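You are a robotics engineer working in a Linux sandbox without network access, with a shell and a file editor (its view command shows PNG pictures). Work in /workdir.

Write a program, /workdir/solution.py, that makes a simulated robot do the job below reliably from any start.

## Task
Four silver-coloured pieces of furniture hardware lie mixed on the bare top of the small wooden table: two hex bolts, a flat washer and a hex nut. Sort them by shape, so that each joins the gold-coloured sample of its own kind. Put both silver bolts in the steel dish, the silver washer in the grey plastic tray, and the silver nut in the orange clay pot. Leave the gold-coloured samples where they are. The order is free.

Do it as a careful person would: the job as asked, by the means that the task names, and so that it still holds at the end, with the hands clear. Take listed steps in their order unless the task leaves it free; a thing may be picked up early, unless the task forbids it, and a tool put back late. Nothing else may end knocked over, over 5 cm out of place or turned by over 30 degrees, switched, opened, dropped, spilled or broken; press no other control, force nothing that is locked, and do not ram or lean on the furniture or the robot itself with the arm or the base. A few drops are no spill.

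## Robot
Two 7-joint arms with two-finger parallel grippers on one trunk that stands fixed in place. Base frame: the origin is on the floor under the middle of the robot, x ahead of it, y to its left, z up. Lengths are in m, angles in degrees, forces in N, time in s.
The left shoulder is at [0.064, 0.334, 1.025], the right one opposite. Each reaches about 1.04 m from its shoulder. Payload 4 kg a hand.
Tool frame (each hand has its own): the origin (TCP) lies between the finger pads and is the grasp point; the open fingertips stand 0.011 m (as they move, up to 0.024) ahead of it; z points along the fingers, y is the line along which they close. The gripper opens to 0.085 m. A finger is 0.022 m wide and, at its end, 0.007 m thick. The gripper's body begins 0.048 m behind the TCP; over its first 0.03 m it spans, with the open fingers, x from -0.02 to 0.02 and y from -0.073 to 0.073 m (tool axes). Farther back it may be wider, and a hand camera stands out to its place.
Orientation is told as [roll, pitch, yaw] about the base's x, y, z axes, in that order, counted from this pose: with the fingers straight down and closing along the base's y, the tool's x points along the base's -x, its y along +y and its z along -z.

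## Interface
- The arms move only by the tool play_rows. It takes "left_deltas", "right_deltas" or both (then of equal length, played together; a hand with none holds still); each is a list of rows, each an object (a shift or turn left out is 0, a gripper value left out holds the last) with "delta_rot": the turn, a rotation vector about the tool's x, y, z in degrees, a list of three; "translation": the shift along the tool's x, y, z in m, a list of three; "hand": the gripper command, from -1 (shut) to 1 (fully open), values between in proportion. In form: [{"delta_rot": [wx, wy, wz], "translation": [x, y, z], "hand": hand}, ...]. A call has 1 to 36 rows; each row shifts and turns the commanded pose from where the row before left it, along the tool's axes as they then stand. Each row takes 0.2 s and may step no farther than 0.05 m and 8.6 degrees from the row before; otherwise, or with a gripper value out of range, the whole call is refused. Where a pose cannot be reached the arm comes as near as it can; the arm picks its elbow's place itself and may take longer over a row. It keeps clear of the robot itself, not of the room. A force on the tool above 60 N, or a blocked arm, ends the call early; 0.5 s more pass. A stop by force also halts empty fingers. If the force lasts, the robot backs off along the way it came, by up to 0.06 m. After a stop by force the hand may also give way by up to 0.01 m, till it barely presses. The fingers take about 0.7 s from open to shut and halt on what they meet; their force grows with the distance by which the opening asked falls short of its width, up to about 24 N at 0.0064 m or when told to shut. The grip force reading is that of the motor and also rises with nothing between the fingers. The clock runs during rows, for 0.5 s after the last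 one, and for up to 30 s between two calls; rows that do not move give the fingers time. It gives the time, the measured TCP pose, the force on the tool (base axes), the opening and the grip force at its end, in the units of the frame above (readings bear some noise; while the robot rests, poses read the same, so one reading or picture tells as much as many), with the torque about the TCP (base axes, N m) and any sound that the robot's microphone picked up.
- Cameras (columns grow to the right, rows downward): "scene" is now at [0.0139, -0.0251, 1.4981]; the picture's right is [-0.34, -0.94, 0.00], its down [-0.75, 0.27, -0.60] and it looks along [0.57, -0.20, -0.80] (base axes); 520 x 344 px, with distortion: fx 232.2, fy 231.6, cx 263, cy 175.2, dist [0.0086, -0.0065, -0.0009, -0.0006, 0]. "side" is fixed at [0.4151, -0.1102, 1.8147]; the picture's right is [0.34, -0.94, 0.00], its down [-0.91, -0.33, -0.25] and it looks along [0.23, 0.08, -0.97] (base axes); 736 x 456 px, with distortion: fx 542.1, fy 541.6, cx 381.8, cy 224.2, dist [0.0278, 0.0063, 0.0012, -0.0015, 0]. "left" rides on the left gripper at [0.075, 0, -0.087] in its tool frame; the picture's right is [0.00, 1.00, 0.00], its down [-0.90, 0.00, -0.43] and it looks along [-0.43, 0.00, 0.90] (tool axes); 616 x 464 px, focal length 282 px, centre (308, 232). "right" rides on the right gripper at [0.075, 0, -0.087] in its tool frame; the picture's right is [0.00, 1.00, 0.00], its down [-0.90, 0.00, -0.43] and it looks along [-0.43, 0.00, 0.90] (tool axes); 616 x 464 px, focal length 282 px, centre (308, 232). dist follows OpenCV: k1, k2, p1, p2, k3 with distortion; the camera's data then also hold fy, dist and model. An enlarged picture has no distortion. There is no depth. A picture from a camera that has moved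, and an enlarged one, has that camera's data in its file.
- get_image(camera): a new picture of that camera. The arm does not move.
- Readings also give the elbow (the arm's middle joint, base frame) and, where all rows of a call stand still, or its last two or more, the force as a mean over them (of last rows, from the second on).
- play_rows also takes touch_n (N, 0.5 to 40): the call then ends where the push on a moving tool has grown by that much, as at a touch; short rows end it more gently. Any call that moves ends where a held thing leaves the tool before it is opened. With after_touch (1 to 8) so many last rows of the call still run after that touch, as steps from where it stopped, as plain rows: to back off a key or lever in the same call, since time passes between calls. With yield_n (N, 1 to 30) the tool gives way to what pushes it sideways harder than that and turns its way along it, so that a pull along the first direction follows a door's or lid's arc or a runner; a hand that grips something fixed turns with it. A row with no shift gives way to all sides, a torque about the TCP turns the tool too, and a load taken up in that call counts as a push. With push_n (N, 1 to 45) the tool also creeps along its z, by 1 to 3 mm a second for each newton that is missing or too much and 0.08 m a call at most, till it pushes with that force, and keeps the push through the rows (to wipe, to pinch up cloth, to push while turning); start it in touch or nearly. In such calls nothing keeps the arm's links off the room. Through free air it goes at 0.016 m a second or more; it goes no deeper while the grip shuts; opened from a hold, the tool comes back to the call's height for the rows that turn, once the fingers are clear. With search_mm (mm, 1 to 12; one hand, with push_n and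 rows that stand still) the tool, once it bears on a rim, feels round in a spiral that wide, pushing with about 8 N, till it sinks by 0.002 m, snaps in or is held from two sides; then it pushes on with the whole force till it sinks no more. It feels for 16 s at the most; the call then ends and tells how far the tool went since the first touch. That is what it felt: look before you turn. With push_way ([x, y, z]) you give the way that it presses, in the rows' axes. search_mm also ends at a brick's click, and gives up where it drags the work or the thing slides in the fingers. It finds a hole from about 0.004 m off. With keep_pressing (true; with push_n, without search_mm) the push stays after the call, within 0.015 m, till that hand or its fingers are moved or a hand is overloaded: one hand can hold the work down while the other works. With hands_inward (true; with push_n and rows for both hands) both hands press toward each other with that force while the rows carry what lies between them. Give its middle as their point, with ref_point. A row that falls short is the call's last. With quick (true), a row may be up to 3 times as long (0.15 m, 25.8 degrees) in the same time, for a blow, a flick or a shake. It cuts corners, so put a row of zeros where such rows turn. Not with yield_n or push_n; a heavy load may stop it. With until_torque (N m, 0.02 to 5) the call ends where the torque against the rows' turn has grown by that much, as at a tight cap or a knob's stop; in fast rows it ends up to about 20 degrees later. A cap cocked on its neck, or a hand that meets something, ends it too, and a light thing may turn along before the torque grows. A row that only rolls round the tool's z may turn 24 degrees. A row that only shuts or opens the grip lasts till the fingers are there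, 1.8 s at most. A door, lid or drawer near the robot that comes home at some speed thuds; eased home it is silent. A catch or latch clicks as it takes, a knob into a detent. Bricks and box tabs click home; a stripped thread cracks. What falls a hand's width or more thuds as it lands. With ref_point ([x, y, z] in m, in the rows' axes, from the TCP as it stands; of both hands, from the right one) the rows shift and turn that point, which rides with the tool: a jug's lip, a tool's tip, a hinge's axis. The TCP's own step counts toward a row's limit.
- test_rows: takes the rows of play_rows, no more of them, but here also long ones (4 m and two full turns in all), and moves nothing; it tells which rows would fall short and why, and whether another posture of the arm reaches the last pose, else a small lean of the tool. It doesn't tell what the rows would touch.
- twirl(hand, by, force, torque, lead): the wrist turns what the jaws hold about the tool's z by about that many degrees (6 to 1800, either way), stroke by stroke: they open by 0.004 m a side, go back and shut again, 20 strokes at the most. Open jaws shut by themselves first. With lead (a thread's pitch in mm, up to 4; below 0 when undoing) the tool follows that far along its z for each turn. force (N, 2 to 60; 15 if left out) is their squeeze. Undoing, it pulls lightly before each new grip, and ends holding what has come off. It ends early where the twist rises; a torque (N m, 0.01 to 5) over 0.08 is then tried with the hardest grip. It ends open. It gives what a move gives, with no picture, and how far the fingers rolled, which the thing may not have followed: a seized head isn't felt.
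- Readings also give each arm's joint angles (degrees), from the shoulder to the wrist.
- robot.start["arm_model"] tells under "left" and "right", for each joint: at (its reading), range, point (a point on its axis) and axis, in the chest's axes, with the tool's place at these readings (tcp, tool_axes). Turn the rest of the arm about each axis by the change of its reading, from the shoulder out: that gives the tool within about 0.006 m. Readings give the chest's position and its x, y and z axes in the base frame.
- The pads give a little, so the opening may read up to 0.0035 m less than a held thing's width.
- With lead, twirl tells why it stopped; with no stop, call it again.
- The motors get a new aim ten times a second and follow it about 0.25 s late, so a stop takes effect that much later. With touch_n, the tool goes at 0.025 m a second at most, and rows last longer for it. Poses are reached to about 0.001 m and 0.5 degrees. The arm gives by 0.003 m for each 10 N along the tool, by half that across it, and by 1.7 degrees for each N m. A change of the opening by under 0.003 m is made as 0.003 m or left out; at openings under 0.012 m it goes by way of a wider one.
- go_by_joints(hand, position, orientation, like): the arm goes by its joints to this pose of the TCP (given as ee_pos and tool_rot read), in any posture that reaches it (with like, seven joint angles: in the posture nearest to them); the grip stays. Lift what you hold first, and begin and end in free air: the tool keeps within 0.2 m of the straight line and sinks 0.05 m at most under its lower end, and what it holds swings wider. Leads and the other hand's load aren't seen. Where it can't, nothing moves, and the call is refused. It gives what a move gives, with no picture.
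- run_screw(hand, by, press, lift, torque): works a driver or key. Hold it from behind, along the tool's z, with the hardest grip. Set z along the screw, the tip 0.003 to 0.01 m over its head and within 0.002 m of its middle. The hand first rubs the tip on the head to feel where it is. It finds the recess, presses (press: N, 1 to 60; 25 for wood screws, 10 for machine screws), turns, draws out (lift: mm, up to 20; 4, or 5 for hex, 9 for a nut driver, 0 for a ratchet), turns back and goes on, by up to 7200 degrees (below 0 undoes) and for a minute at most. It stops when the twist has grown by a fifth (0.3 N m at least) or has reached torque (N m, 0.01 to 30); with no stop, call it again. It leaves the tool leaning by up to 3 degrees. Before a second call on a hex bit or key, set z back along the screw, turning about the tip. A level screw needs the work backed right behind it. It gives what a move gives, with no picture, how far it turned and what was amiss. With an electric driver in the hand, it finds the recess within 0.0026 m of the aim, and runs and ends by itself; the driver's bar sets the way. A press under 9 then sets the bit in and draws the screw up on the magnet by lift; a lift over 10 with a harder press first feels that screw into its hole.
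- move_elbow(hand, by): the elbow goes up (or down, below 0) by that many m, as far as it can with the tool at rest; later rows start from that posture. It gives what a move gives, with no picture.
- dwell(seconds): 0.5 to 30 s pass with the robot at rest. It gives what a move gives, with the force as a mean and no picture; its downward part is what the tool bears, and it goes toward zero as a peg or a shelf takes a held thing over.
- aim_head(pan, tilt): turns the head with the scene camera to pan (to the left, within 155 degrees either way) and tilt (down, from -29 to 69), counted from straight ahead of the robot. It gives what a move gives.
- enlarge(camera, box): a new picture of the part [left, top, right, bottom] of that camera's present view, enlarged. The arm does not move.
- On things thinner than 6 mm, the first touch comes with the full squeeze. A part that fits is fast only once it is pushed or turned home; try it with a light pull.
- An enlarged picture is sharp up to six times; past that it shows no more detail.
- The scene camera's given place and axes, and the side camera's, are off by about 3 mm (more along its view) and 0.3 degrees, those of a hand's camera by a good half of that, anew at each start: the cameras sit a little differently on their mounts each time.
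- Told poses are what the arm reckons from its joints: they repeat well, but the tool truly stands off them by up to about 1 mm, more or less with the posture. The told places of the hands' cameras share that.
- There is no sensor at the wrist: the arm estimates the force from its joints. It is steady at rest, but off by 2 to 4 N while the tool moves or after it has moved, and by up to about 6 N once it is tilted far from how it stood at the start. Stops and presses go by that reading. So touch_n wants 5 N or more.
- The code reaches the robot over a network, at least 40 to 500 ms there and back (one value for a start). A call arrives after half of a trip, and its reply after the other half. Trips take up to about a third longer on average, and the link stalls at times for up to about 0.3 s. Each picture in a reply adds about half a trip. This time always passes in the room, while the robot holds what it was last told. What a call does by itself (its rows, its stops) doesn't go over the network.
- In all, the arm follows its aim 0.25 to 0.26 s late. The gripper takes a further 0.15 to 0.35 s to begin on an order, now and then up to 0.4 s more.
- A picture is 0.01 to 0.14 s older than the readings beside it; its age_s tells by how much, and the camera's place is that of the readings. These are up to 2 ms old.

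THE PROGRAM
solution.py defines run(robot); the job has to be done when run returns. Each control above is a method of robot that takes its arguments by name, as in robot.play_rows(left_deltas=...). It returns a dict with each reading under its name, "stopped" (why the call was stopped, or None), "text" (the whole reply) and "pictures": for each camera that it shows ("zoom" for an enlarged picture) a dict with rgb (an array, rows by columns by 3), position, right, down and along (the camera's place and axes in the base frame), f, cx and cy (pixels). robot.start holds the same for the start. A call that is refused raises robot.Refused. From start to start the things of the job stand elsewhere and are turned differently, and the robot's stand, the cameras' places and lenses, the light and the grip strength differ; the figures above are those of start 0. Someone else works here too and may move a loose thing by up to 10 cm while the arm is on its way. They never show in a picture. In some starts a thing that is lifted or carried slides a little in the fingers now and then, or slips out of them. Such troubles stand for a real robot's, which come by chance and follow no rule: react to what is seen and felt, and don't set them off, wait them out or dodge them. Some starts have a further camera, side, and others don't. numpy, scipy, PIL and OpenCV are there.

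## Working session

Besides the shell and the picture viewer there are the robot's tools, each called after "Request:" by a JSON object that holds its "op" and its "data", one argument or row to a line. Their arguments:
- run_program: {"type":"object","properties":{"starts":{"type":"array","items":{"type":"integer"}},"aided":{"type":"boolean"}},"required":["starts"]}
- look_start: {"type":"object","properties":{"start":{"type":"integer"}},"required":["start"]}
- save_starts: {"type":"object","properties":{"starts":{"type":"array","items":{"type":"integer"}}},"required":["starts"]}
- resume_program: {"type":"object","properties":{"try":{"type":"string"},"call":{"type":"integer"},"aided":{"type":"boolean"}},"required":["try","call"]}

Start 0 reads:
t: 0.0
left_ee_pos: [0.3706, 0.0658, 1.1355]
left_tool_rot: [0.0, 0.0, 0.1]
left_ft_force: [0.0, 0.0, 0.0]
left_torque: [0.0, 0.0, 0.0]
left_opening: 0.0851
left_finger_force: 0.0
left_joint angles: [40.6, 12.8, 0.6, 75.3, -0.2, 91.8, 139.9]
left_elbow: [0.1351, 0.2729, 1.4349]
right_ee_pos: [0.4045, -0.2188, 1.1421]
right_tool_rot: [0.1, 0.0, 0.0]
right_ft_force: [0.0, 0.0, 0.0]
right_torque: [0.0, 0.0, 0.0]
right_opening: 0.0851
right_finger_force: 0.1
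right_joint angles: [-32.7, 15.6, -67.5, 80.5, 14.3, 93.3, 146.9]
right_elbow: [0.145, -0.3962, 1.4319]
chest position: [0.0001, -0.0, 1.025]
chest axes: [[1.0, -0.0002, 0.0], [0.0002, 1.0, 0.0], [0.0, 0.0, 1.0]]
head pan, tilt: [-19.7, 52.9]
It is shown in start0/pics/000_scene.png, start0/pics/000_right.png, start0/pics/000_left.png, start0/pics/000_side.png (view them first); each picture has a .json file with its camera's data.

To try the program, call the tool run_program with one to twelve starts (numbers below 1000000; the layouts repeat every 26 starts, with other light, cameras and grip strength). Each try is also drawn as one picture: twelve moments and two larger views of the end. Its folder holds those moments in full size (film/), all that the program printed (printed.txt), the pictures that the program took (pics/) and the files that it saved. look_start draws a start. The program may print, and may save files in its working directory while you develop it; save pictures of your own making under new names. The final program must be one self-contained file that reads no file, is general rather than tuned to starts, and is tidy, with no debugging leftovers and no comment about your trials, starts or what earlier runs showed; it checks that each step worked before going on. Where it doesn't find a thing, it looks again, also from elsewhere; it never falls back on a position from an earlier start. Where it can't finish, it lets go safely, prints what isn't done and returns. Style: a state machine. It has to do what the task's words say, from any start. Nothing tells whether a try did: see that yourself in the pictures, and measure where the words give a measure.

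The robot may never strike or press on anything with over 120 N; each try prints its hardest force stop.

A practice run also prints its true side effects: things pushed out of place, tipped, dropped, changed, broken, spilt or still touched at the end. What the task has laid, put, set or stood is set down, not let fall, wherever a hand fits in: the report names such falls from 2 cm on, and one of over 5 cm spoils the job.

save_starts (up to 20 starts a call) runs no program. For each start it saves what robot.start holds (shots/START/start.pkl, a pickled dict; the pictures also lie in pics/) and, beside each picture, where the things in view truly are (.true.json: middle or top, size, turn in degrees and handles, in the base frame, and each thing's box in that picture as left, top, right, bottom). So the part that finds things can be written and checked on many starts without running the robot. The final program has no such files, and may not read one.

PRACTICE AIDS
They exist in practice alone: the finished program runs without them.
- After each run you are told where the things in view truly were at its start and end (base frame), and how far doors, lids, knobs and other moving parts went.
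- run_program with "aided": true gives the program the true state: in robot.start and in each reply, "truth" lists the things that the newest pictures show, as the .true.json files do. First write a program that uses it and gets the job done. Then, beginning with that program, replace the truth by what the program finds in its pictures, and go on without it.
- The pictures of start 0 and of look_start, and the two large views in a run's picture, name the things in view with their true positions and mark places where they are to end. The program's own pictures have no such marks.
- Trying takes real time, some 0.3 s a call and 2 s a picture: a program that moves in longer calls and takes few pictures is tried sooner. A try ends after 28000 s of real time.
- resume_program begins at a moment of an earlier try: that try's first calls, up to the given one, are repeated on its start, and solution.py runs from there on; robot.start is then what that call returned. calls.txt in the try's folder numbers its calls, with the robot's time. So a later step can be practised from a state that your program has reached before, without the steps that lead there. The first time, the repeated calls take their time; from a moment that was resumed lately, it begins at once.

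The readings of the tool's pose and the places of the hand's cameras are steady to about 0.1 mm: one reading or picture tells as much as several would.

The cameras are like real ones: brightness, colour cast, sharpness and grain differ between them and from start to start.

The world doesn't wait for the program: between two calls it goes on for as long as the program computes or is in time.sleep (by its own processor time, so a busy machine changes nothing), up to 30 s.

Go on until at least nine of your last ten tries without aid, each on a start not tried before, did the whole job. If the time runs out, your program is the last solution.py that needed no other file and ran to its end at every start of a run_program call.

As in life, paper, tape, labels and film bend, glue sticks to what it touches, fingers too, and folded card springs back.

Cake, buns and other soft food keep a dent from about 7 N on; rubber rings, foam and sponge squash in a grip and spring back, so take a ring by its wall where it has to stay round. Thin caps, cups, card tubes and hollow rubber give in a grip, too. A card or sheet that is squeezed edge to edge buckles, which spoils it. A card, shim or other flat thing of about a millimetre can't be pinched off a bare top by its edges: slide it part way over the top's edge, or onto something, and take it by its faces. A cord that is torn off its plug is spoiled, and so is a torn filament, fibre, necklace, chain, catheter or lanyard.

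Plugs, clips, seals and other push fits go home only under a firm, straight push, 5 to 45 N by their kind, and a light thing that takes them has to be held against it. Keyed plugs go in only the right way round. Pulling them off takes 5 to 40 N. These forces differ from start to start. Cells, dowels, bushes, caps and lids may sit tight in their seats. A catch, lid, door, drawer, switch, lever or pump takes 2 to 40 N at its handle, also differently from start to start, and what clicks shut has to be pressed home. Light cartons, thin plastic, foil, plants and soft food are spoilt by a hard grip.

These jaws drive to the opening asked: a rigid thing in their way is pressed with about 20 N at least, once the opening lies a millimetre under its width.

```bash
cd /workdir; ls -laR . | head -50; cat start0/pics/*.json; nproc; python3 -c "import cv2,scipy,numpy;print(cv2.__version__,scipy.__version__,numpy.__version__)"; pip list 2>/dev/null
```

```text
.:
total 16
drwxr-xr-x  4 agent agent 4096 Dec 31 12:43 .
drwxr-xr-x 22 root  root  4096 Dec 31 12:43 ..
drwxr-xr-x  2 agent agent 4096 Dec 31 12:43 pics
drwxr-xr-x  3 agent agent 4096 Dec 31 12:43 start0

./pics:
total 8
drwxr-xr-x 2 agent agent 4096 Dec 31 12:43 .
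drwxr-xr-x 4 agent agent 4096 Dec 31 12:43 ..

./start0:
total 12
drwxr-xr-x 3 agent agent 4096 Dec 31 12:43 .
drwxr-xr-x 4 agent agent 4096 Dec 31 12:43 ..
drwxr-xr-x 2 agent agent 4096 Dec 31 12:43 pics

./start0/pics:
total 1488
drwxr-xr-x 2 agent agent   4096 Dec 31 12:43 .
drwxr-xr-x 3 agent agent   4096 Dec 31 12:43 ..
-rw-r--r-- 1 agent agent    196 Jan  1  1970 000_left.json
-rw-r--r-- 1 agent agent 359771 Jan  1  1970 000_left.png
-rw-r--r-- 1 agent agent    193 Jan  1  1970 000_right.json
-rw-r--r-- 1 agent agent 367145 Jan  1  1970 000_right.png
-rw-r--r-- 1 agent agent    279 Jan  1  1970 000_scene.json
-rw-r--r-- 1 agent agent 251427 Jan  1  1970 000_scene.png
-rw-r--r-- 1 agent agent    277 Jan  1  1970 000_side.json
-rw-r--r-- 1 agent agent 513490 Jan  1  1970 000_side.png
{"position": [0.2958, 0.0671, 1.2225], "right": [-0.0025, 1.0, -0.0008], "down": [0.9017, 0.0026, 0.4323], "along": [0.4323, 0.0004, -0.9017], "f": 282.4, "cx": 308.0, "cy": 232.0, "age_s": 0.036}{"position": [0.33, -0.2178, 1.2295], "right": [-0.0002, 1.0, 0.0006], "down": [0.901, -0.0001, 0.4338], "along": [0.4338, 0.0006, -0.901], "f": 282.4, "cx": 308.0, "cy": 232.0, "age_s": 0.021}{"position": [0.0139, -0.0251, 1.4981], "right": [-0.3372, -0.9414, 0.0], "down": [-0.7508, 0.2689, -0.6033], "along": [0.568, -0.2034, -0.7975], "f": 232.2, "cx": 263.0, "cy": 175.2, "fy": 231.6, "dist": [0.0086, -0.0065, -0.0009, -0.0006, 0], "model": "radial", "age_s": 0.025}{"position": [0.4151, -0.1102, 1.8147], "right": [0.3374, -0.9414, 0.0], "down": [-0.9121, -0.3269, -0.2474], "along": [0.2329, 0.0835, -0.9689], "f": 542.1, "cx": 381.8, "cy": 224.2, "fy": 541.6, "dist": [0.0278, 0.0063, 0.0012, -0.0015, 0], "model": "radial", "age_s": 0.025}2
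4.12.0 1.16.1 2.3.5
```

View /workdir/start0/pics/000_scene.png

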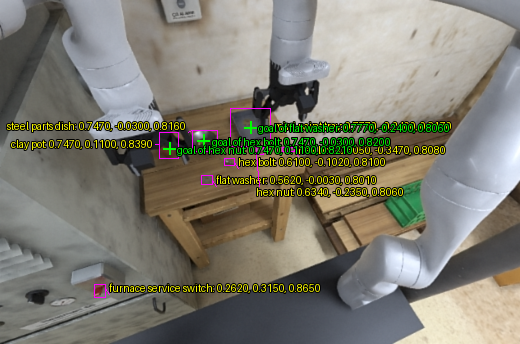

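View /workdir/start0/pics/000_side.png

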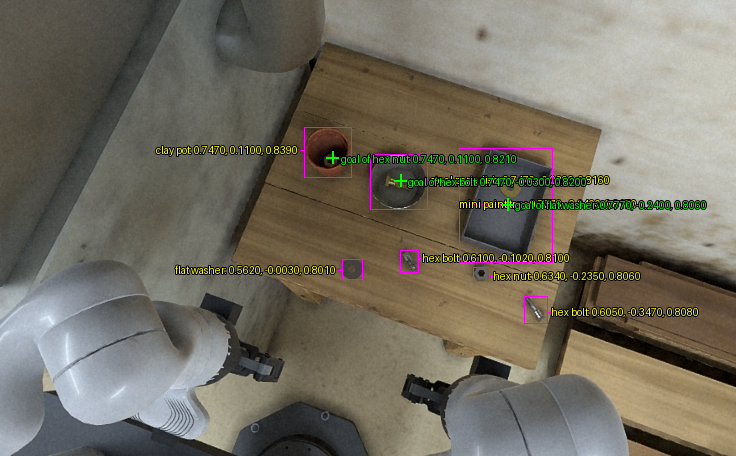

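View /workdir/start0/pics/000_left.png

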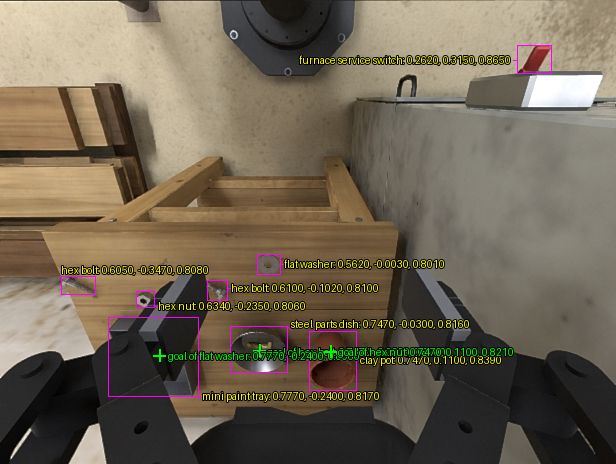

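View /workdir/start0/pics/000_right.png

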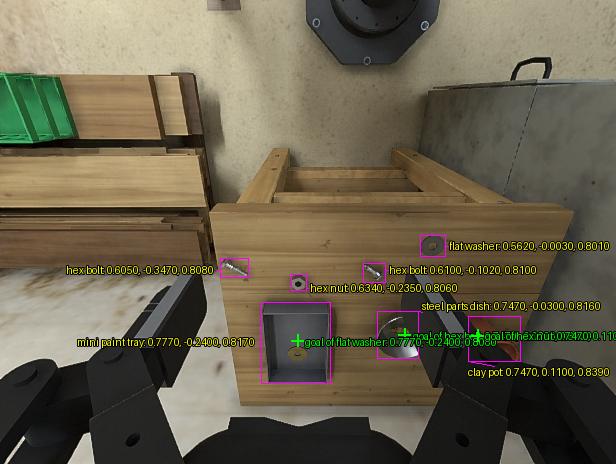

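Request:
{"op": "save_starts", "data": {
  "starts": [0,1,2,3,4,5,6,7,8,9,10,11,12,13,14,15,16,17,18,19]
}}

```text
shots/0: start.pkl, pics/000_scene.true.json, pics/000_right.true.json, pics/000_left.true.json, pics/000_side.true.json
shots/1: start.pkl, pics/000_scene.true.json, pics/000_right.true.json, pics/000_left.true.json, pics/000_side.true.json
shots/2: start.pkl, pics/000_scene.true.json, pics/000_right.true.json, pics/000_left.true.json, pics/000_side.true.json
shots/3: start.pkl, pics/000_scene.true.json, pics/000_right.true.json, pics/000_left.true.json, pics/000_side.true.json
shots/4: start.pkl, pics/000_scene.true.json, pics/000_right.true.json, pics/000_left.true.json, pics/000_side.true.json
shots/5: start.pkl, pics/000_scene.true.json, pics/000_right.true.json, pics/000_left.true.json, pics/000_side.true.json
shots/6: start.pkl, pics/000_scene.true.json, pics/000_right.true.json, pics/000_left.true.json, pics/000_side.true.json
shots/7: start.pkl, pics/000_scene.true.json, pics/000_right.true.json, pics/000_left.true.json, pics/000_side.true.json
shots/8: start.pkl, pics/000_scene.true.json, pics/000_right.true.json, pics/000_left.true.json, pics/000_side.true.json
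shots/9: start.pkl, pics/000_scene.true.json, pics/000_right.true.json, pics/000_left.true.json, pics/000_side.true.json
shots/10: start.pkl, pics/000_scene.true.json, pics/000_right.true.json, pics/000_left.true.json, pics/000_side.true.json
shots/11: start.pkl, pics/000_scene.true.json, pics/000_right.true.json, pics/000_left.true.json, pics/000_side.true.json
shots/12: start.pkl, pics/000_scene.true.json, pics/000_right.true.json, pics/000_left.true.json, pics/000_side.true.json
shots/13: start.pkl, pics/000_scene.true.json, pics/000_right.true.json, pics/000_left.true.json, pics/000_side.true.json
shots/14: start.pkl, pics/000_scene.true.json, pics/000_right.true.json, pics/000_left.true.json, pics/000_side.true.json
shots/15: start.pkl, pics/000_scene.true.json, pics/000_right.true.json, pics/000_left.true.json, pics/000_side.true.json
shots/16: start.pkl, pics/000_scene.true.json, pics/000_right.true.json, pics/000_left.true.json, pics/000_side.true.json
shots/17: start.pkl, pics/000_scene.true.json, pics/000_right.true.json, pics/000_left.true.json, pics/000_side.true.json
shots/18: start.pkl, pics/000_scene.true.json, pics/000_right.true.json, pics/000_left.true.json, pics/000_side.true.json
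shots/19: start.pkl, pics/000_scene.true.json, pics/000_right.true.json, pics/000_left.true.json, pics/000_side.true.json
```

```bash
cd /workdir; ls -R shots/0 shots/1; cat shots/0/pics/000_right.true.json; echo; python3 -c "
import pickle,pprint
s=pickle.load(open('shots/0/start.pkl','rb'))
for k,v in s.items():
    if k=='pictures':
        for c,p in v.items(): print(c,{a:(b.shape if a=='rgb' else b) for a,b in p.items()})
    else: print(k,':',v)
"
```

```text
shots/0:
pics
start.pkl

shots/0/pics:
000_left.json
000_left.png
000_left.true.json
000_right.json
000_right.png
000_right.true.json
000_scene.json
000_scene.png
000_scene.true.json
000_side.json
000_side.png
000_side.true.json

shots/1:
pics
start.pkl

shots/1/pics:
000_left.json
000_left.png
000_left.true.json
000_right.json
000_right.png
000_right.true.json
000_scene.json
000_scene.png
000_scene.true.json
000_side.json
000_side.png
000_side.true.json
{"time_s": 0.0, "things": [{"name": "hex bolt", "centre": [0.61, -0.102, 0.81], "size": [0.042, 0.022, 0.02], "yaw": -129.0, "tilt": 0, "foot_top_z": [0.8, 0.82], "box": [363, 263, 385, 282]}, {"name": "steel parts dish", "centre": [0.747, -0.03, 0.816], "size": [0.11, 0.107, 0.031], "yaw": -90.0, "tilt": 0, "foot_top_z": [0.8, 0.831], "box": [377, 311, 418, 358]}, {"name": "hex bolt", "centre": [0.605, -0.347, 0.808], "size": [0.051, 0.018, 0.017], "yaw": 51.0, "tilt": 0, "foot_top_z": [0.8, 0.817], "box": [220, 258, 248, 277]}, {"name": "flat washer", "centre": [0.562, -0.003, 0.801], "size": [0.04, 0.038, 0.003], "yaw": 48.0, "tilt": 0, "foot_top_z": [0.8, 0.803], "box": [420, 235, 445, 256]}, {"name": "mini paint tray", "centre": [0.777, -0.24, 0.817], "size": [0.124, 0.188, 0.034], "yaw": -90.0, "tilt": 0, "foot_top_z": [0.8, 0.834], "box": [261, 302, 330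, 383]}, {"name": "hex nut", "centre": [0.634, -0.235, 0.806], "size": [0.028, 0.024, 0.013], "yaw": 110.0, "tilt": 0, "foot_top_z": [0.8, 0.813], "box": [291, 274, 306, 290]}, {"name": "clay pot", "centre": [0.747, 0.11, 0.839], "size": [0.086, 0.086, 0.078], "yaw": -90.0, "tilt": 0, "foot_top_z": [0.8, 0.878], "box": [468, 316, 520, 361]}, {"name": "furnace service switch", "centre": [0.262, 0.315, 0.865], "handles": [[0.254, 0.315, 0.869]], "moves": "turns", "axis": [0.0, 1.0, 0.0], "pivot": [0.274, 0.315, 0.86], "now": 25.0, "shut_open": [-25.0, 25.0]}]}
stopped : None
text : t: 0.0
left_ee_pos: [0.3706, 0.0658, 1.1355]
left_tool_rot: [0.0, 0.0, 0.1]
left_ft_force: [0.0, 0.0, 0.0]
left_torque: [0.0, 0.0, 0.0]
left_opening: 0.0851
left_finger_force: 0.0
left_joint angles: [40.6, 12.8, 0.6, 75.3, -0.2, 91.8, 139.9]
left_elbow: [0.1351, 0.2729, 1.4349]
right_ee_pos: [0.4045, -0.2188, 1.1421]
right_tool_rot: [0.1, 0.0, 0.0]
right_ft_force: [0.0, 0.0, 0.0]
right_torque: [0.0, 0.0, 0.0]
right_opening: 0.0851
right_finger_force: 0.1
right_joint angles: [-32.7, 15.6, -67.5, 80.5, 14.3, 93.3, 146.9]
right_elbow: [0.145, -0.3962, 1.4319]
chest position: [0.0001, -0.0, 1.025]
chest axes: [[1.0, -0.0002, 0.0], [0.0002, 1.0, 0.0], [0.0, 0.0, 1.0]]
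head pan, tilt: [-19.7, 52.9]
t : 0.0
left_ee_pos : [0.3706, 0.0658, 1.1355]
left_tool_rot : [0.0, 0.0, 0.1]
left_ft_force : [0.0, 0.0, 0.0]
left_torque : [0.0, 0.0, 0.0]
left_opening : 0.0851
left_finger_force : 0.0
left_joint angles : [40.6, 12.8, 0.6, 75.3, -0.2, 91.8, 139.9]
left_elbow : [0.1351, 0.2729, 1.4349]
right_ee_pos : [0.4045, -0.2188, 1.1421]
right_tool_rot : [0.1, 0.0, 0.0]
right_ft_force : [0.0, 0.0, 0.0]
right_torque : [0.0, 0.0, 0.0]
right_opening : 0.0851
right_finger_force : 0.1
right_joint angles : [-32.7, 15.6, -67.5, 80.5, 14.3, 93.3, 146.9]
right_elbow : [0.145, -0.3962, 1.4319]
chest position : [0.0001, -0.0, 1.025]
chest axes : [[1.0, -0.0002, 0.0], [0.0002, 1.0, 0.0], [0.0, 0.0, 1.0]]
head pan, tilt : [-19.7, 52.9]
scene {'position': array([ 0.0139, -0.0251,  1.4981]), 'right': array([-0.3372, -0.9414,  0.    ]), 'down': array([-0.7508,  0.2689, -0.6033]), 'along': array([ 0.568 , -0.2034, -0.7975]), 'f': 232.2, 'cx': 263.0, 'cy': 175.2, 'fy': 231.6, 'dist': array([ 0.0086, -0.0065, -0.0009, -0.0006,  0.    ]), 'model': 'radial', 'age_s': 0.025, 'rgb': (344, 520, 3)}
right {'position': array([ 0.33  , -0.2178,  1.2295]), 'right': array([-2.e-04,  1.e+00,  6.e-04]), 'down': array([ 9.010e-01, -1.000e-04,  4.338e-01]), 'along': array([ 4.338e-01,  6.000e-04, -9.010e-01]), 'f': 282.4, 'cx': 308.0, 'cy': 232.0, 'age_s': 0.021, 'rgb': (464, 616, 3)}
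left {'position': array([0.2958, 0.0671, 1.2225]), 'right': array([-2.5e-03,  1.0e+00, -8.0e-04]), 'down': array([0.9017, 0.0026, 0.4323]), 'along': array([ 4.323e-01,  4.000e-04, -9.017e-01]), 'f': 282.4, 'cx': 308.0, 'cy': 232.0, 'age_s': 0.036, 'rgb': (464, 616, 3)}
side {'position': array([ 0.4151, -0.1102,  1.8147]), 'right': array([ 0.3374, -0.9414,  0.    ]), 'down': array([-0.9121, -0.3269, -0.2474]), 'along': array([ 0.2329,  0.0835, -0.9689]), 'f': 542.1, 'cx': 381.8, 'cy': 224.2, 'fy': 541.6, 'dist': array([ 0.0278,  0.0063,  0.0012, -0.0015,  0.    ]), 'model': 'radial', 'age_s': 0.025, 'rgb': (456, 736, 3)}
arm_model : {'left': {'at': [40.61, 12.82, 0.64, 75.33, -0.18, 91.83, 139.89], 'range': [[-175.0, 175.0], [-126.0, 126.0], [-175.0, 175.0], [2.0, 145.0], [-175.0, 175.0], [-117.0, 117.0], [-175.0, 175.0]], 'point': [[0.06, 0.33, -0.1284], [0.0635, 0.3341, 0.0], [0.1031, 0.3085, 0.2051], [0.1344, 0.2732, 0.4102], [0.2899, 0.1345, 0.4169], [0.3709, 0.0663, 0.4203], [0.3708, 0.066, 0.2529]], 'axis': [[0.0, 0.0, -1.0], [0.651, 0.7591, 0.0], [0.1685, -0.1445, 0.9751], [0.6427, 0.7661, 0.0025], [0.7657, -0.6424, 0.0321], [0.6427, 0.7661, -0.0006], [-0.0003, -0.0006, -1.0]], 'slides': [False, False, False, False, False, False, False], 'tcp': [0.3707, 0.066, 0.1108], 'tool_axes': [[-1.0, -0.0021, 0.0003], [-0.0021, 1.0, -0.0006], [-0.0003, -0.0006, -1.0]]}, 'right': {'at': [-32.73, 15.55, -67.47, 80.46, 14.34, 93.27, 146.87], 'range': [[-175.0, 175.0], [-126.0, 126.0], [-175.0, 175.0], [2.0, 145.0], [-175.0, 175.0], [-117.0, 117.0], [-175.0, 175.0]], 'point': [[0.06, -0.33, -0.1284], [0.0571, -0.3345, 0.0], [0.1011, -0.3704, 0.2027], [0.1451, -0.3958, 0.4069], [0.3159, -0.2769, 0.4207], [0.4044, -0.219, 0.4268], [0.4044, -0.2187, 0.2594]], 'axis': [[0.0, 0.0, 1.0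], [0.5406, 0.8413, 0.0], [-0.2256, 0.145, -0.9634], [-0.5415, 0.8034, 0.2477], [-0.8361, -0.5455, -0.0583], [-0.5465, 0.8375, 0.0004], [-0.0008, -0.001, 1.0]], 'slides': [False, False, False, False, False, False, False], 'tcp': [0.4046, -0.2185, 0.1173], 'tool_axes': [[-1.0, 0.0001, -0.0008], [0.0001, 1.0, 0.001], [0.0008, 0.001, -1.0]]}}
```

```bash
cd /workdir; cat > summ.py <<'E'
import pickle,json,glob,sys,os
for n in sorted(int(x) for x in os.listdir('shots')):
    s=pickle.load(open(f'shots/{n}/start.pkl','rb'))
    T={}
    for f in glob.glob(f'shots/{n}/pics/*.true.json'):
        for t in json.load(open(f))['things']:
            T[(t['name'],tuple(t['centre']))]=t
    print('==',n,list(s['pictures']),s['left_ee_pos'],s['right_ee_pos'],s['chest position'],s['head pan, tilt'],[ (p['rgb'].shape[:2],p['f']) for p in s['pictures'].values()])
    for k,t in sorted(T.items()):
        print('   ',t['name'],t['centre'],t.get('size'),t.get('yaw'),t.get('tilt'),t.get('foot_top_z'))
E
python3 summ.py
```

```text
== 0 ['scene', 'right', 'left', 'side'] [0.3706, 0.0658, 1.1355] [0.4045, -0.2188, 1.1421] [0.0001, -0.0, 1.025] [-19.7, 52.9] [((344, 520), 232.2), ((464, 616), 282.4), ((464, 616), 282.4), ((456, 736), 542.1)]
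    clay pot [0.747, 0.11, 0.839] [0.086, 0.086, 0.078] -90.0 0 [0.8, 0.878]
    flat washer [0.562, -0.003, 0.801] [0.04, 0.038, 0.003] 48.0 0 [0.8, 0.803]
    furnace service switch [0.262, 0.315, 0.865] None None None None
    hex bolt [0.605, -0.347, 0.808] [0.051, 0.018, 0.017] 51.0 0 [0.8, 0.817]
    hex bolt [0.61, -0.102, 0.81] [0.042, 0.022, 0.02] -129.0 0 [0.8, 0.82]
    hex nut [0.634, -0.235, 0.806] [0.028, 0.024, 0.013] 110.0 0 [0.8, 0.813]
    mini paint tray [0.777, -0.24, 0.817] [0.124, 0.188, 0.034] -90.0 0 [0.8, 0.834]
    steel parts dish [0.747, -0.03, 0.816] [0.11, 0.107, 0.031] -90.0 0 [0.8, 0.831]
== 1 ['scene', 'right', 'left', 'side'] [0.3674, 0.0803, 1.1501] [0.4461, -0.3107, 1.1172] [-0.0, -0.0, 1.0247] [-4.1, 55.6] [((344, 520), 217.3), ((464, 616), 282.4), ((464, 616), 282.4), ((456, 736), 578.3)]
    clay pot [0.78, 0.083, 0.839] [0.086, 0.086, 0.078] -90.0 0 [0.8, 0.878]
    flat washer [0.666, -0.28, 0.801] [0.04, 0.038, 0.003] -5.0 0 [0.8, 0.803]
    furnace service switch [0.262, 0.315, 0.865] None None None None
    hex bolt [0.53, 0.044, 0.81] [0.042, 0.022, 0.02] -107.0 0 [0.8, 0.82]
    hex bolt [0.764, -0.36, 0.808] [0.051, 0.018, 0.017] 179.0 0 [0.8, 0.817]
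    hex nut [0.651, -0.111, 0.806] [0.028, 0.024, 0.013] 46.0 0 [0.8, 0.813]
    mini paint tray [0.81, -0.267, 0.817] [0.124, 0.188, 0.034] -90.0 0 [0.8, 0.834]
    steel parts dish [0.78, -0.057, 0.816] [0.11, 0.107, 0.031] -90.0 0 [0.8, 0.831]
== 2 ['scene', 'right', 'left', 'side'] [0.4484, 0.1016, 1.1259] [0.3639, -0.2818, 1.1587] [0.0002, 0.0, 1.0249] [-3.1, 49.2] [((344, 520), 240.0), ((464, 616), 282.4), ((464, 616), 282.4), ((456, 736), 514.3)]
    clay pot [0.78, 0.015, 0.839] [0.086, 0.086, 0.078] -90.0 0 [0.8, 0.878]
    flat washer [0.588, -0.233, 0.801] [0.04, 0.038, 0.003] 159.0 0 [0.8, 0.803]
    furnace mode dial [0.3, 0.41, 0.86] None None None None
    furnace service switch [0.262, 0.265, 0.865] None None None None
    hex bolt [0.53, -0.364, 0.808] [0.051, 0.018, 0.017] 12.0 0 [0.8, 0.817]
    hex bolt [0.666, 0.018, 0.81] [0.042, 0.022, 0.02] 31.0 0 [0.8, 0.82]
    hex nut [0.72, -0.242, 0.806] [0.028, 0.024, 0.013] -165.0 0 [0.8, 0.813]
    mini paint tray [0.81, -0.335, 0.817] [0.124, 0.188, 0.034] -90.0 0 [0.8, 0.834]
    steel parts dish [0.78, -0.125, 0.816] [0.11, 0.107, 0.031] -90.0 0 [0.8, 0.831]
== 3 ['scene', 'right', 'left', 'side'] [0.4357, 0.1459, 1.1178] [0.39, -0.2452, 1.1294] [0.0001, -0.0, 1.0248] [0.1, 37.0] [((344, 520), 251.5), ((464, 616), 282.4), ((464, 616), 282.4), ((456, 736), 619.4)]
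    clay pot [0.83, 0.08, 0.839] [0.086, 0.086, 0.078] -90.0 0 [0.8, 0.878]
    flat washer [0.806, -0.155, 0.801] [0.04, 0.038, 0.003] 40.0 0 [0.8, 0.803]
    furnace mode dial [0.35, 0.46, 0.86] None None None None
    furnace service switch [0.312, 0.315, 0.865] None None None None
    hex bolt [0.641, -0.235, 0.808] [0.051, 0.018, 0.017] 91.0 0 [0.8, 0.817]
    hex bolt [0.703, 0.003, 0.81] [0.042, 0.022, 0.02] -177.0 0 [0.8, 0.82]
    hex nut [0.634, -0.108, 0.806] [0.028, 0.024, 0.013] 149.0 0 [0.8, 0.813]
    mini paint tray [0.86, -0.27, 0.817] [0.124, 0.188, 0.034] -90.0 0 [0.8, 0.834]
    steel parts dish [0.83, -0.06, 0.816] [0.11, 0.107, 0.031] -90.0 0 [0.8, 0.831]
== 4 ['scene', 'right', 'left', 'side'] [0.2652, 0.6136, 1.2354] [0.404, -0.2198, 1.1335] [0.0001, 0.0, 1.0247] [-2.1, 42.7] [((344, 520), 267.2), ((464, 616), 282.4), ((464, 616), 282.4), ((456, 736), 619.4)]
    clay pot [0.685, 0.11, 0.839] [0.086, 0.086, 0.078] -90.0 0 [0.8, 0.878]
    flat washer [0.587, -0.12, 0.801] [0.04, 0.038, 0.003] -81.0 0 [0.8, 0.803]
    furnace gas cock [0.307, 0.82, 1.152] None None None None
    furnace mode dial [0.3, 0.46, 0.86] None None None None
    hex bolt [0.524, -0.036, 0.808] [0.051, 0.018, 0.017] -14.0 0 [0.8, 0.817]
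    hex bolt [0.587, 0.179, 0.81] [0.042, 0.022, 0.02] -68.0 0 [0.8, 0.82]
    hex nut [0.522, -0.326, 0.806] [0.028, 0.024, 0.013] 54.0 0 [0.8, 0.813]
    mini paint tray [0.715, -0.24, 0.817] [0.124, 0.188, 0.034] -90.0 0 [0.8, 0.834]
    steel parts dish [0.685, -0.03, 0.816] [0.11, 0.107, 0.031] -90.0 0 [0.8, 0.831]
== 5 ['scene', 'right', 'left', 'side'] [0.4381, 0.1396, 1.1214] [0.4001, -0.2262, 1.1365] [-0.0001, -0.0002, 1.0249] [0.6, 48.9] [((344, 520), 251.5), ((464, 616), 282.4), ((464, 616), 282.4), ((456, 736), 556.9)]
    clay pot [0.86, 0.11, 0.839] [0.086, 0.086, 0.078] -90.0 0 [0.8, 0.878]
    flat washer [0.652, -0.241, 0.801] [0.04, 0.038, 0.003] 120.0 0 [0.8, 0.803]
    furnace mode dial [0.3, 0.46, 0.86] None None None None
    furnace service switch [0.262, 0.315, 0.865] None None None None
    hex bolt [0.656, -0.171, 0.808] [0.051, 0.018, 0.017] 124.0 0 [0.8, 0.817]
    hex bolt [0.663, 0.074, 0.81] [0.042, 0.022, 0.02] -130.0 0 [0.8, 0.82]
    hex nut [0.566, -0.157, 0.806] [0.028, 0.024, 0.013] -4.0 0 [0.8, 0.813]
    mini paint tray [0.89, -0.24, 0.817] [0.124, 0.188, 0.034] -90.0 0 [0.8, 0.834]
    steel parts dish [0.86, -0.03, 0.816] [0.11, 0.107, 0.031] -90.0 0 [0.8, 0.831]
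== 6 ['scene', 'right', 'left', 'side'] [0.4269, 0.1712, 1.1225] [0.4076, -0.214, 1.1537] [0.0, -0.0001, 1.0248] [-18.8, 45.2] [((344, 520), 209.7), ((464, 616), 282.4), ((464, 616), 282.4), ((456, 736), 433.5)]
    clay pot [0.717, 0.11, 0.839] [0.086, 0.086, 0.078] -90.0 0 [0.8, 0.878]
    flat washer [0.672, -0.13, 0.801] [0.04, 0.038, 0.003] -153.0 0 [0.8, 0.803]
    furnace mode dial [0.3, 0.46, 0.86] None None None None
    furnace service switch [0.262, 0.315, 0.865] None None None None
    hex bolt [0.549, 0.121, 0.81] [0.042, 0.022, 0.02] -131.0 0 [0.8, 0.82]
    hex bolt [0.623, 0.045, 0.808] [0.051, 0.018, 0.017] 178.0 0 [0.8, 0.817]
    hex nut [0.596, -0.24, 0.806] [0.028, 0.024, 0.013] 5.0 0 [0.8, 0.813]
    hex nut [0.717, 0.11, 0.811] [0.028, 0.024, 0.013] -90.0 0 [0.805, 0.818]
    mini paint tray [0.747, -0.24, 0.817] [0.124, 0.188, 0.034] -90.0 0 [0.8, 0.834]
    steel parts dish [0.717, -0.03, 0.816] [0.11, 0.107, 0.031] -90.0 0 [0.8, 0.831]
== 7 ['scene', 'right', 'left', 'side'] [0.4501, 0.0939, 1.0688] [0.3753, -0.2649, 1.145] [-0.0001, 0.0001, 1.0248] [-14.8, 53.8] [((344, 520), 214.9), ((464, 616), 282.4), ((464, 616), 282.4), ((456, 736), 519.3)]
    clay pot [0.749, 0.06, 0.839] [0.086, 0.086, 0.078] -90.0 0 [0.8, 0.878]
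    flat washer [0.569, -0.157, 0.801] [0.04, 0.038, 0.003] 99.0 0 [0.8, 0.803]
    furnace mode dial [0.3, 0.41, 0.86] None None None None
    furnace service switch [0.262, 0.265, 0.865] None None None None
    hex bolt [0.548, 0.052, 0.808] [0.051, 0.018, 0.017] -135.0 0 [0.8, 0.817]
    hex bolt [0.646, 0.044, 0.81] [0.042, 0.022, 0.02] 8.0 0 [0.8, 0.82]
    hex bolt [0.749, -0.08, 0.814] [0.051, 0.022, 0.02] -90.0 0 [0.804, 0.824]
    hex nut [0.684, -0.191, 0.806] [0.028, 0.024, 0.013] -129.0 0 [0.8, 0.813]
    hex nut [0.749, 0.06, 0.811] [0.028, 0.024, 0.013] -90.0 0 [0.805, 0.818]
    mini paint tray [0.779, -0.29, 0.817] [0.124, 0.188, 0.034] -90.0 0 [0.8, 0.834]
    steel parts dish [0.749, -0.08, 0.816] [0.11, 0.107, 0.031] -90.0 0 [0.8, 0.831]
== 8 ['scene', 'right', 'left', 'side'] [0.4314, 0.1589, 1.1049] [0.4138, -0.2003, 1.1406] [0.0, 0.0002, 1.0247] [-20.6, 55.6] [((344, 520), 216.9), ((464, 616), 282.4), ((464, 616), 282.4), ((456, 736), 619.4)]
    clay pot [0.702, 0.11, 0.839] [0.086, 0.086, 0.078] -90.0 0 [0.8, 0.878]
    flat washer [0.603, 0.028, 0.801] [0.04, 0.038, 0.003] -159.0 0 [0.8, 0.803]
    furnace mode dial [0.3, 0.46, 0.86] None None None None
    furnace service switch [0.262, 0.315, 0.865] None None None None
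    hex bolt [0.519, -0.118, 0.808] [0.051, 0.018, 0.017] -84.0 0 [0.8, 0.817]
    hex bolt [0.618, 0.115, 0.81] [0.042, 0.022, 0.02] -163.0 0 [0.8, 0.82]
    hex bolt [0.702, -0.03, 0.814] [0.051, 0.022, 0.02] -90.0 0 [0.804, 0.824]
    hex nut [0.549, -0.212, 0.806] [0.028, 0.024, 0.013] -127.0 0 [0.8, 0.813]
    hex nut [0.702, 0.11, 0.811] [0.028, 0.024, 0.013] -90.0 0 [0.805, 0.818]
    mini paint tray [0.732, -0.24, 0.817] [0.124, 0.188, 0.034] -90.0 0 [0.8, 0.834]
    steel parts dish [0.702, -0.03, 0.816] [0.11, 0.107, 0.031] -90.0 0 [0.8, 0.831]
== 9 ['scene', 'right', 'left', 'side'] [0.3569, 0.117, 1.1547] [0.432, -0.33, 1.1142] [0.0, 0.0002, 1.0249] [5.6, 44.6] [((344, 520), 247.1), ((464, 616), 282.4), ((464, 616), 282.4), ((456, 736), 475.5)]
    clay pot [0.676, 0.11, 0.839] [0.086, 0.086, 0.078] -90.0 0 [0.8, 0.878]
    flat washer [0.533, -0.051, 0.801] [0.04, 0.038, 0.003] 38.0 0 [0.8, 0.803]
    flat washer [0.746, -0.24, 0.804] [0.04, 0.038, 0.003] -90.0 0 [0.803, 0.806]
    furnace service switch [0.262, 0.315, 0.865] None None None None
    hex bolt [0.516, -0.294, 0.808] [0.051, 0.018, 0.017] 105.0 0 [0.8, 0.817]
    hex bolt [0.569, 0.18, 0.81] [0.042, 0.022, 0.02] -164.0 0 [0.8, 0.82]
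    hex nut [0.659, -0.344, 0.806] [0.028, 0.024, 0.013] -128.0 0 [0.8, 0.813]
    mini paint tray [0.706, -0.24, 0.817] [0.124, 0.188, 0.034] -90.0 0 [0.8, 0.834]
    steel parts dish [0.676, -0.03, 0.816] [0.11, 0.107, 0.031] -90.0 0 [0.8, 0.831]
== 10 ['scene', 'right', 'left', 'side'] [0.3522, 0.1323, 1.1981] [0.4216, -0.1828, 1.1541] [0.0001, -0.0001, 1.0248] [2.9, 44.7] [((344, 520), 215.6), ((464, 616), 282.4), ((464, 616), 282.4), ((456, 736), 494.1)]
    clay pot [0.78, 0.153, 0.839] [0.086, 0.086, 0.078] -90.0 0 [0.8, 0.878]
    flat washer [0.675, 0.009, 0.801] [0.04, 0.038, 0.003] 18.0 0 [0.8, 0.803]
    furnace service switch [0.262, 0.315, 0.865] None None None None
    hex bolt [0.558, 0.007, 0.808] [0.051, 0.018, 0.017] -143.0 0 [0.8, 0.817]
    hex bolt [0.682, 0.144, 0.81] [0.042, 0.022, 0.02] 2.0 0 [0.8, 0.82]
    hex nut [0.757, -0.329, 0.806] [0.028, 0.024, 0.013] -73.0 0 [0.8, 0.813]
    mini paint tray [0.81, -0.197, 0.817] [0.124, 0.188, 0.034] -90.0 0 [0.8, 0.834]
    steel parts dish [0.78, 0.013, 0.816] [0.11, 0.107, 0.031] -90.0 0 [0.8, 0.831]
== 11 ['scene', 'right', 'left', 'side'] [0.4453, 0.115, 1.1332] [0.3535, -0.2939, 1.1581] [0.0001, 0.0, 1.0247] [-11.4, 37.2] [((344, 520), 250.0), ((464, 616), 282.4), ((464, 616), 282.4), ((456, 736), 449.5)]
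    clay pot [0.698, 0.06, 0.839] [0.086, 0.086, 0.078] -90.0 0 [0.8, 0.878]
    flat washer [0.564, -0.097, 0.801] [0.04, 0.038, 0.003] -110.0 0 [0.8, 0.803]
    hex bolt [0.558, -0.399, 0.808] [0.051, 0.018, 0.017] -140.0 0 [0.8, 0.817]
    hex bolt [0.57, 0.093, 0.81] [0.042, 0.022, 0.02] 176.0 0 [0.8, 0.82]
    hex bolt [0.698, -0.08, 0.814] [0.051, 0.022, 0.02] -90.0 0 [0.804, 0.824]
    hex nut [0.565, -0.275, 0.806] [0.028, 0.024, 0.013] -50.0 0 [0.8, 0.813]
    hex nut [0.698, 0.06, 0.811] [0.028, 0.024, 0.013] -90.0 0 [0.805, 0.818]
    mini paint tray [0.728, -0.29, 0.817] [0.124, 0.188, 0.034] -90.0 0 [0.8, 0.834]
    steel parts dish [0.698, -0.08, 0.816] [0.11, 0.107, 0.031] -90.0 0 [0.8, 0.831]
== 12 ['scene', 'right', 'left', 'side'] [0.3303, 0.4308, 1.1989] [0.3758, 0.0167, 1.0688] [-0.0, 0.0, 1.0249] [10.4, 54.8] [((344, 520), 253.5), ((464, 616), 282.4), ((464, 616), 282.4), ((456, 736), 527.6)]
    clay pot [0.611, 0.41, 0.839] [0.086, 0.086, 0.078] -90.0 0 [0.8, 0.878]
    flat washer [0.369, 0.229, 0.801] [0.04, 0.038, 0.003] -24.0 0 [0.8, 0.803]
    flat washer [0.681, 0.06, 0.804] [0.04, 0.038, 0.003] -90.0 0 [0.803, 0.806]
    hex bolt [0.35, 0.147, 0.808] [0.051, 0.018, 0.017] 118.0 0 [0.8, 0.817]
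    hex bolt [0.401, 0.367, 0.81] [0.042, 0.022, 0.02] 178.0 0 [0.8, 0.82]
    hex bolt [0.611, 0.27, 0.814] [0.051, 0.022, 0.02] -90.0 0 [0.804, 0.824]
    hex nut [0.468, 0.293, 0.806] [0.028, 0.024, 0.013] 2.0 0 [0.8, 0.813]
    mini paint tray [0.641, 0.06, 0.817] [0.124, 0.188, 0.034] -90.0 0 [0.8, 0.834]
    steel parts dish [0.611, 0.27, 0.816] [0.11, 0.107, 0.031] -90.0 0 [0.8, 0.831]
== 13 ['scene', 'right', 'left', 'side'] [0.353, 0.1303, 1.1716] [0.3203, -0.1973, 1.1965] [0.0001, -0.0001, 1.0251] [-0.1, 35.6] [((344, 520), 237.2), ((464, 616), 282.4), ((464, 616), 282.4), ((456, 736), 522.8)]
    clay pot [0.773, 0.11, 0.839] [0.086, 0.086, 0.078] -90.0 0 [0.8, 0.878]
    flat washer [0.68, 0.145, 0.801] [0.04, 0.038, 0.003] 37.0 0 [0.8, 0.803]
    furnace service switch [0.362, 0.315, 0.865] None None None None
    hex bolt [0.632, -0.18, 0.808] [0.051, 0.018, 0.017] 60.0 0 [0.8, 0.817]
    hex bolt [0.672, 0.067, 0.81] [0.042, 0.022, 0.02] -132.0 0 [0.8, 0.82]
    hex nut [0.621, -0.269, 0.806] [0.028, 0.024, 0.013] 24.0 0 [0.8, 0.813]
    mini paint tray [0.803, -0.24, 0.817] [0.124, 0.188, 0.034] -90.0 0 [0.8, 0.834]
    steel parts dish [0.773, -0.03, 0.816] [0.11, 0.107, 0.031] -90.0 0 [0.8, 0.831]
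== 14 ['scene', 'right', 'left', 'side'] [0.348, 0.1424, 1.1992] [0.415, -0.1985, 1.1325] [0.0, 0.0001, 1.0248] [3.7, 40.2] [((344, 520), 204.4), ((464, 616), 282.4), ((464, 616), 282.4), ((456, 736), 419.1)]
    clay pot [0.715, 0.11, 0.839] [0.086, 0.086, 0.078] -90.0 0 [0.8, 0.878]
    flat washer [0.569, -0.061, 0.801] [0.04, 0.038, 0.003] 145.0 0 [0.8, 0.803]
    furnace service switch [0.262, 0.315, 0.865] None None None None
    hex bolt [0.622, 0.2, 0.81] [0.042, 0.022, 0.02] -139.0 0 [0.8, 0.82]
    hex bolt [0.624, -0.047, 0.808] [0.051, 0.018, 0.017] 101.0 0 [0.8, 0.817]
    hex nut [0.611, -0.22, 0.806] [0.028, 0.024, 0.013] 6.0 0 [0.8, 0.813]
    mini paint tray [0.745, -0.24, 0.817] [0.124, 0.188, 0.034] -90.0 0 [0.8, 0.834]
    steel parts dish [0.715, -0.03, 0.816] [0.11, 0.107, 0.031] -90.0 0 [0.8, 0.831]
== 15 ['scene', 'right', 'left', 'side'] [0.447, 0.1083, 1.0939] [0.4182, -0.1917, 1.0906] [0.0001, 0.0, 1.0247] [-5.9, 41.7] [((344, 520), 212.2), ((464, 616), 282.4), ((464, 616), 282.4), ((456, 736), 547.8)]
    clay pot [0.67, 0.11, 0.839] [0.086, 0.086, 0.078] -90.0 0 [0.8, 0.878]
    flat washer [0.569, -0.167, 0.801] [0.04, 0.038, 0.003] -88.0 0 [0.8, 0.803]
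    flat washer [0.74, -0.24, 0.804] [0.04, 0.038, 0.003] -90.0 0 [0.803, 0.806]
    furnace mode dial [0.3, 0.46, 0.86] None None None None
    furnace service switch [0.262, 0.315, 0.865] None None None None
    hex bolt [0.544, 0.023, 0.808] [0.051, 0.018, 0.017] 58.0 0 [0.8, 0.817]
    hex bolt [0.567, 0.138, 0.81] [0.042, 0.022, 0.02] 142.0 0 [0.8, 0.82]
    hex bolt [0.67, -0.03, 0.814] [0.051, 0.022, 0.02] -90.0 0 [0.804, 0.824]
    hex nut [0.549, -0.242, 0.806] [0.028, 0.024, 0.013] 64.0 0 [0.8, 0.813]
    hex nut [0.67, 0.11, 0.811] [0.028, 0.024, 0.013] -90.0 0 [0.805, 0.818]
    mini paint tray [0.7, -0.24, 0.817] [0.124, 0.188, 0.034] -90.0 0 [0.8, 0.834]
    steel parts dish [0.67, -0.03, 0.816] [0.11, 0.107, 0.031] -90.0 0 [0.8, 0.831]
== 16 ['scene', 'right', 'left', 'side'] [0.333, 0.1752, 1.1764] [0.4329, -0.1552, 1.0899] [-0.0, 0.0002, 1.0248] [21.8, 51.4] [((344, 520), 242.8), ((464, 616), 282.4), ((464, 616), 282.4), ((456, 736), 391.8)]
    clay pot [0.53, 0.265, 0.839] [0.086, 0.086, 0.078] -90.0 0 [0.8, 0.878]
    flat washer [0.407, -0.081, 0.801] [0.04, 0.038, 0.003] 65.0 0 [0.8, 0.803]
    flat washer [0.6, -0.085, 0.804] [0.04, 0.038, 0.003] -90.0 0 [0.803, 0.806]
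    gas alarm test key [0.712, 0.17, 1.23] None None None None
    hex bolt [0.271, 0.114, 0.81] [0.042, 0.022, 0.02] 101.0 0 [0.8, 0.82]
    hex bolt [0.359, -0.027, 0.808] [0.051, 0.018, 0.017] 15.0 0 [0.8, 0.817]
    hex bolt [0.53, 0.125, 0.814] [0.051, 0.022, 0.02] -90.0 0 [0.804, 0.824]
    hex nut [0.53, 0.265, 0.811] [0.028, 0.024, 0.013] -90.0 0 [0.805, 0.818]
    hex nut [0.58, 0.013, 0.806] [0.028, 0.024, 0.013] 107.0 0 [0.8, 0.813]
    mini paint tray [0.56, -0.085, 0.817] [0.124, 0.188, 0.034] -90.0 0 [0.8, 0.834]
    steel parts dish [0.53, 0.125, 0.816] [0.11, 0.107, 0.031] -90.0 0 [0.8, 0.831]
== 17 ['scene', 'right', 'left', 'side'] [0.4421, 0.1264, 1.0915] [0.4019, -0.2228, 1.1349] [0.0, -0.0, 1.0247] [4.9, 52.1] [((344, 520), 234.3), ((464, 616), 282.4), ((464, 616), 282.4), ((456, 736), 497.5)]
    clay pot [0.834, 0.11, 0.839] [0.086, 0.086, 0.078] -90.0 0 [0.8, 0.878]
    flat washer [0.6, -0.127, 0.801] [0.04, 0.038, 0.003] 36.0 0 [0.8, 0.803]
    furnace mode dial [0.3, 0.46, 0.86] None None None None
    furnace service switch [0.262, 0.315, 0.865] None None None None
    hex bolt [0.629, 0.166, 0.81] [0.042, 0.022, 0.02] -43.0 0 [0.8, 0.82]
    hex bolt [0.691, -0.189, 0.808] [0.051, 0.018, 0.017] -178.0 0 [0.8, 0.817]
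    hex nut [0.623, -0.003, 0.806] [0.028, 0.024, 0.013] 169.0 0 [0.8, 0.813]
    mini paint tray [0.864, -0.24, 0.817] [0.124, 0.188, 0.034] -90.0 0 [0.8, 0.834]
    steel parts dish [0.834, -0.03, 0.816] [0.11, 0.107, 0.031] -90.0 0 [0.8, 0.831]
== 18 ['scene', 'right', 'left', 'side'] [0.3719, 0.0587, 1.1501] [0.4581, -0.2923, 1.0906] [0.0001, 0.0, 1.0248] [-10.3, 50.1] [((344, 520), 268.4), ((464, 616), 282.4), ((464, 616), 282.4), ((456, 736), 542.5)]
    clay pot [0.81, 0.11, 0.839] [0.086, 0.086, 0.078] -90.0 0 [0.8, 0.878]
    flat washer [0.691, -0.277, 0.801] [0.04, 0.038, 0.003] -75.0 0 [0.8, 0.803]
    furnace service switch [0.262, 0.315, 0.865] None None None None
    hex bolt [0.54, 0.05, 0.81] [0.042, 0.022, 0.02] 114.0 0 [0.8, 0.82]
    hex bolt [0.585, -0.04, 0.808] [0.051, 0.018, 0.017] -90.0 0 [0.8, 0.817]
    hex nut [0.526, -0.286, 0.806] [0.028, 0.024, 0.013] 90.0 0 [0.8, 0.813]
    mini paint tray [0.84, -0.24, 0.817] [0.124, 0.188, 0.034] -90.0 0 [0.8, 0.834]
    steel parts dish [0.81, -0.03, 0.816] [0.11, 0.107, 0.031] -90.0 0 [0.8, 0.831]
== 19 ['scene', 'right', 'left', 'side'] [0.2669, 0.2647, 1.0954] [0.3758, -0.0204, 1.0691] [0.0, 0.0002, 1.0248] [16.4, 51.8] [((344, 520), 204.3), ((464, 616), 282.4), ((464, 616), 282.4), ((456, 736), 619.4)]
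    clay pot [0.469, 0.36, 0.839] [0.086, 0.086, 0.078] -90.0 0 [0.8, 0.878]
    flat washer [0.457, 0.127, 0.801] [0.04, 0.038, 0.003] -92.0 0 [0.8, 0.803]
    flat washer [0.539, 0.01, 0.804] [0.04, 0.038, 0.003] -90.0 0 [0.803, 0.806]
    gas alarm test key [0.712, 0.17, 1.23] None None None None
    hex bolt [0.267, 0.131, 0.808] [0.051, 0.018, 0.017] -51.0 0 [0.8, 0.817]
    hex bolt [0.469, 0.22, 0.814] [0.051, 0.022, 0.02] -90.0 0 [0.804, 0.824]
    hex bolt [0.543, 0.357, 0.81] [0.042, 0.022, 0.02] 76.0 0 [0.8, 0.82]
    hex nut [0.43, -0.082, 0.806] [0.028, 0.024, 0.013] 108.0 0 [0.8, 0.813]
    hex nut [0.469, 0.36, 0.811] [0.028, 0.024, 0.013] -90.0 0 [0.805, 0.818]
    mini paint tray [0.499, 0.01, 0.817] [0.124, 0.188, 0.034] -90.0 0 [0.8, 0.834]
    steel parts dish [0.469, 0.22, 0.816] [0.11, 0.107, 0.031] -90.0 0 [0.8, 0.831]
```

Request:
{"op": "save_starts", "data": {
  "starts": [20,21,22,23,24,25,26,27,28,29,30,31,32,33,34,35,36,37,38,39]
}}

```text
shots/20: start.pkl, pics/000_scene.true.json, pics/000_right.true.json, pics/000_left.true.json, pics/000_side.true.json
shots/21: start.pkl, pics/000_scene.true.json, pics/000_right.true.json, pics/000_left.true.json, pics/000_side.true.json
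shots/22: start.pkl, pics/000_scene.true.json, pics/000_right.true.json, pics/000_left.true.json, pics/000_side.true.json
shots/23: start.pkl, pics/000_scene.true.json, pics/000_right.true.json, pics/000_left.true.json, pics/000_side.true.json
shots/24: start.pkl, pics/000_scene.true.json, pics/000_right.true.json, pics/000_left.true.json, pics/000_side.true.json
shots/25: start.pkl, pics/000_scene.true.json, pics/000_right.true.json, pics/000_left.true.json, pics/000_side.true.json
shots/26: start.pkl, pics/000_scene.true.json, pics/000_right.true.json, pics/000_left.true.json, pics/000_side.true.json
shots/27: start.pkl, pics/000_scene.true.json, pics/000_right.true.json, pics/000_left.true.json, pics/000_side.true.json
shots/28: start.pkl, pics/000_scene.true.json, pics/000_right.true.json, pics/000_left.true.json, pics/000_side.true.json
shots/29: start.pkl, pics/000_scene.true.json, pics/000_right.true.json, pics/000_left.true.json, pics/000_side.true.json
shots/30: start.pkl, pics/000_scene.true.json, pics/000_right.true.json, pics/000_left.true.json, pics/000_side.true.json
shots/31: start.pkl, pics/000_scene.true.json, pics/000_right.true.json, pics/000_left.true.json, pics/000_side.true.json
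shots/32: start.pkl, pics/000_scene.true.json, pics/000_right.true.json, pics/000_left.true.json, pics/000_side.true.json
shots/33: start.pkl, pics/000_scene.true.json, pics/000_right.true.json, pics/000_left.true.json, pics/000_side.true.json
shots/34: start.pkl, pics/000_scene.true.json, pics/000_right.true.json, pics/000_left.true.json, pics/000_side.true.json
shots/35: start.pkl, pics/000_scene.true.json, pics/000_right.true.json, pics/000_left.true.json, pics/000_side.true.json
shots/36: start.pkl, pics/000_scene.true.json, pics/000_right.true.json, pics/000_left.true.json, pics/000_side.true.json
shots/37: start.pkl, pics/000_scene.true.json, pics/000_right.true.json, pics/000_left.true.json, pics/000_side.true.json
shots/38: start.pkl, pics/000_scene.true.json, pics/000_right.true.json, pics/000_left.true.json, pics/000_side.true.json
shots/39: start.pkl, pics/000_scene.true.json, pics/000_right.true.json, pics/000_left.true.json, pics/000_side.true.json
```

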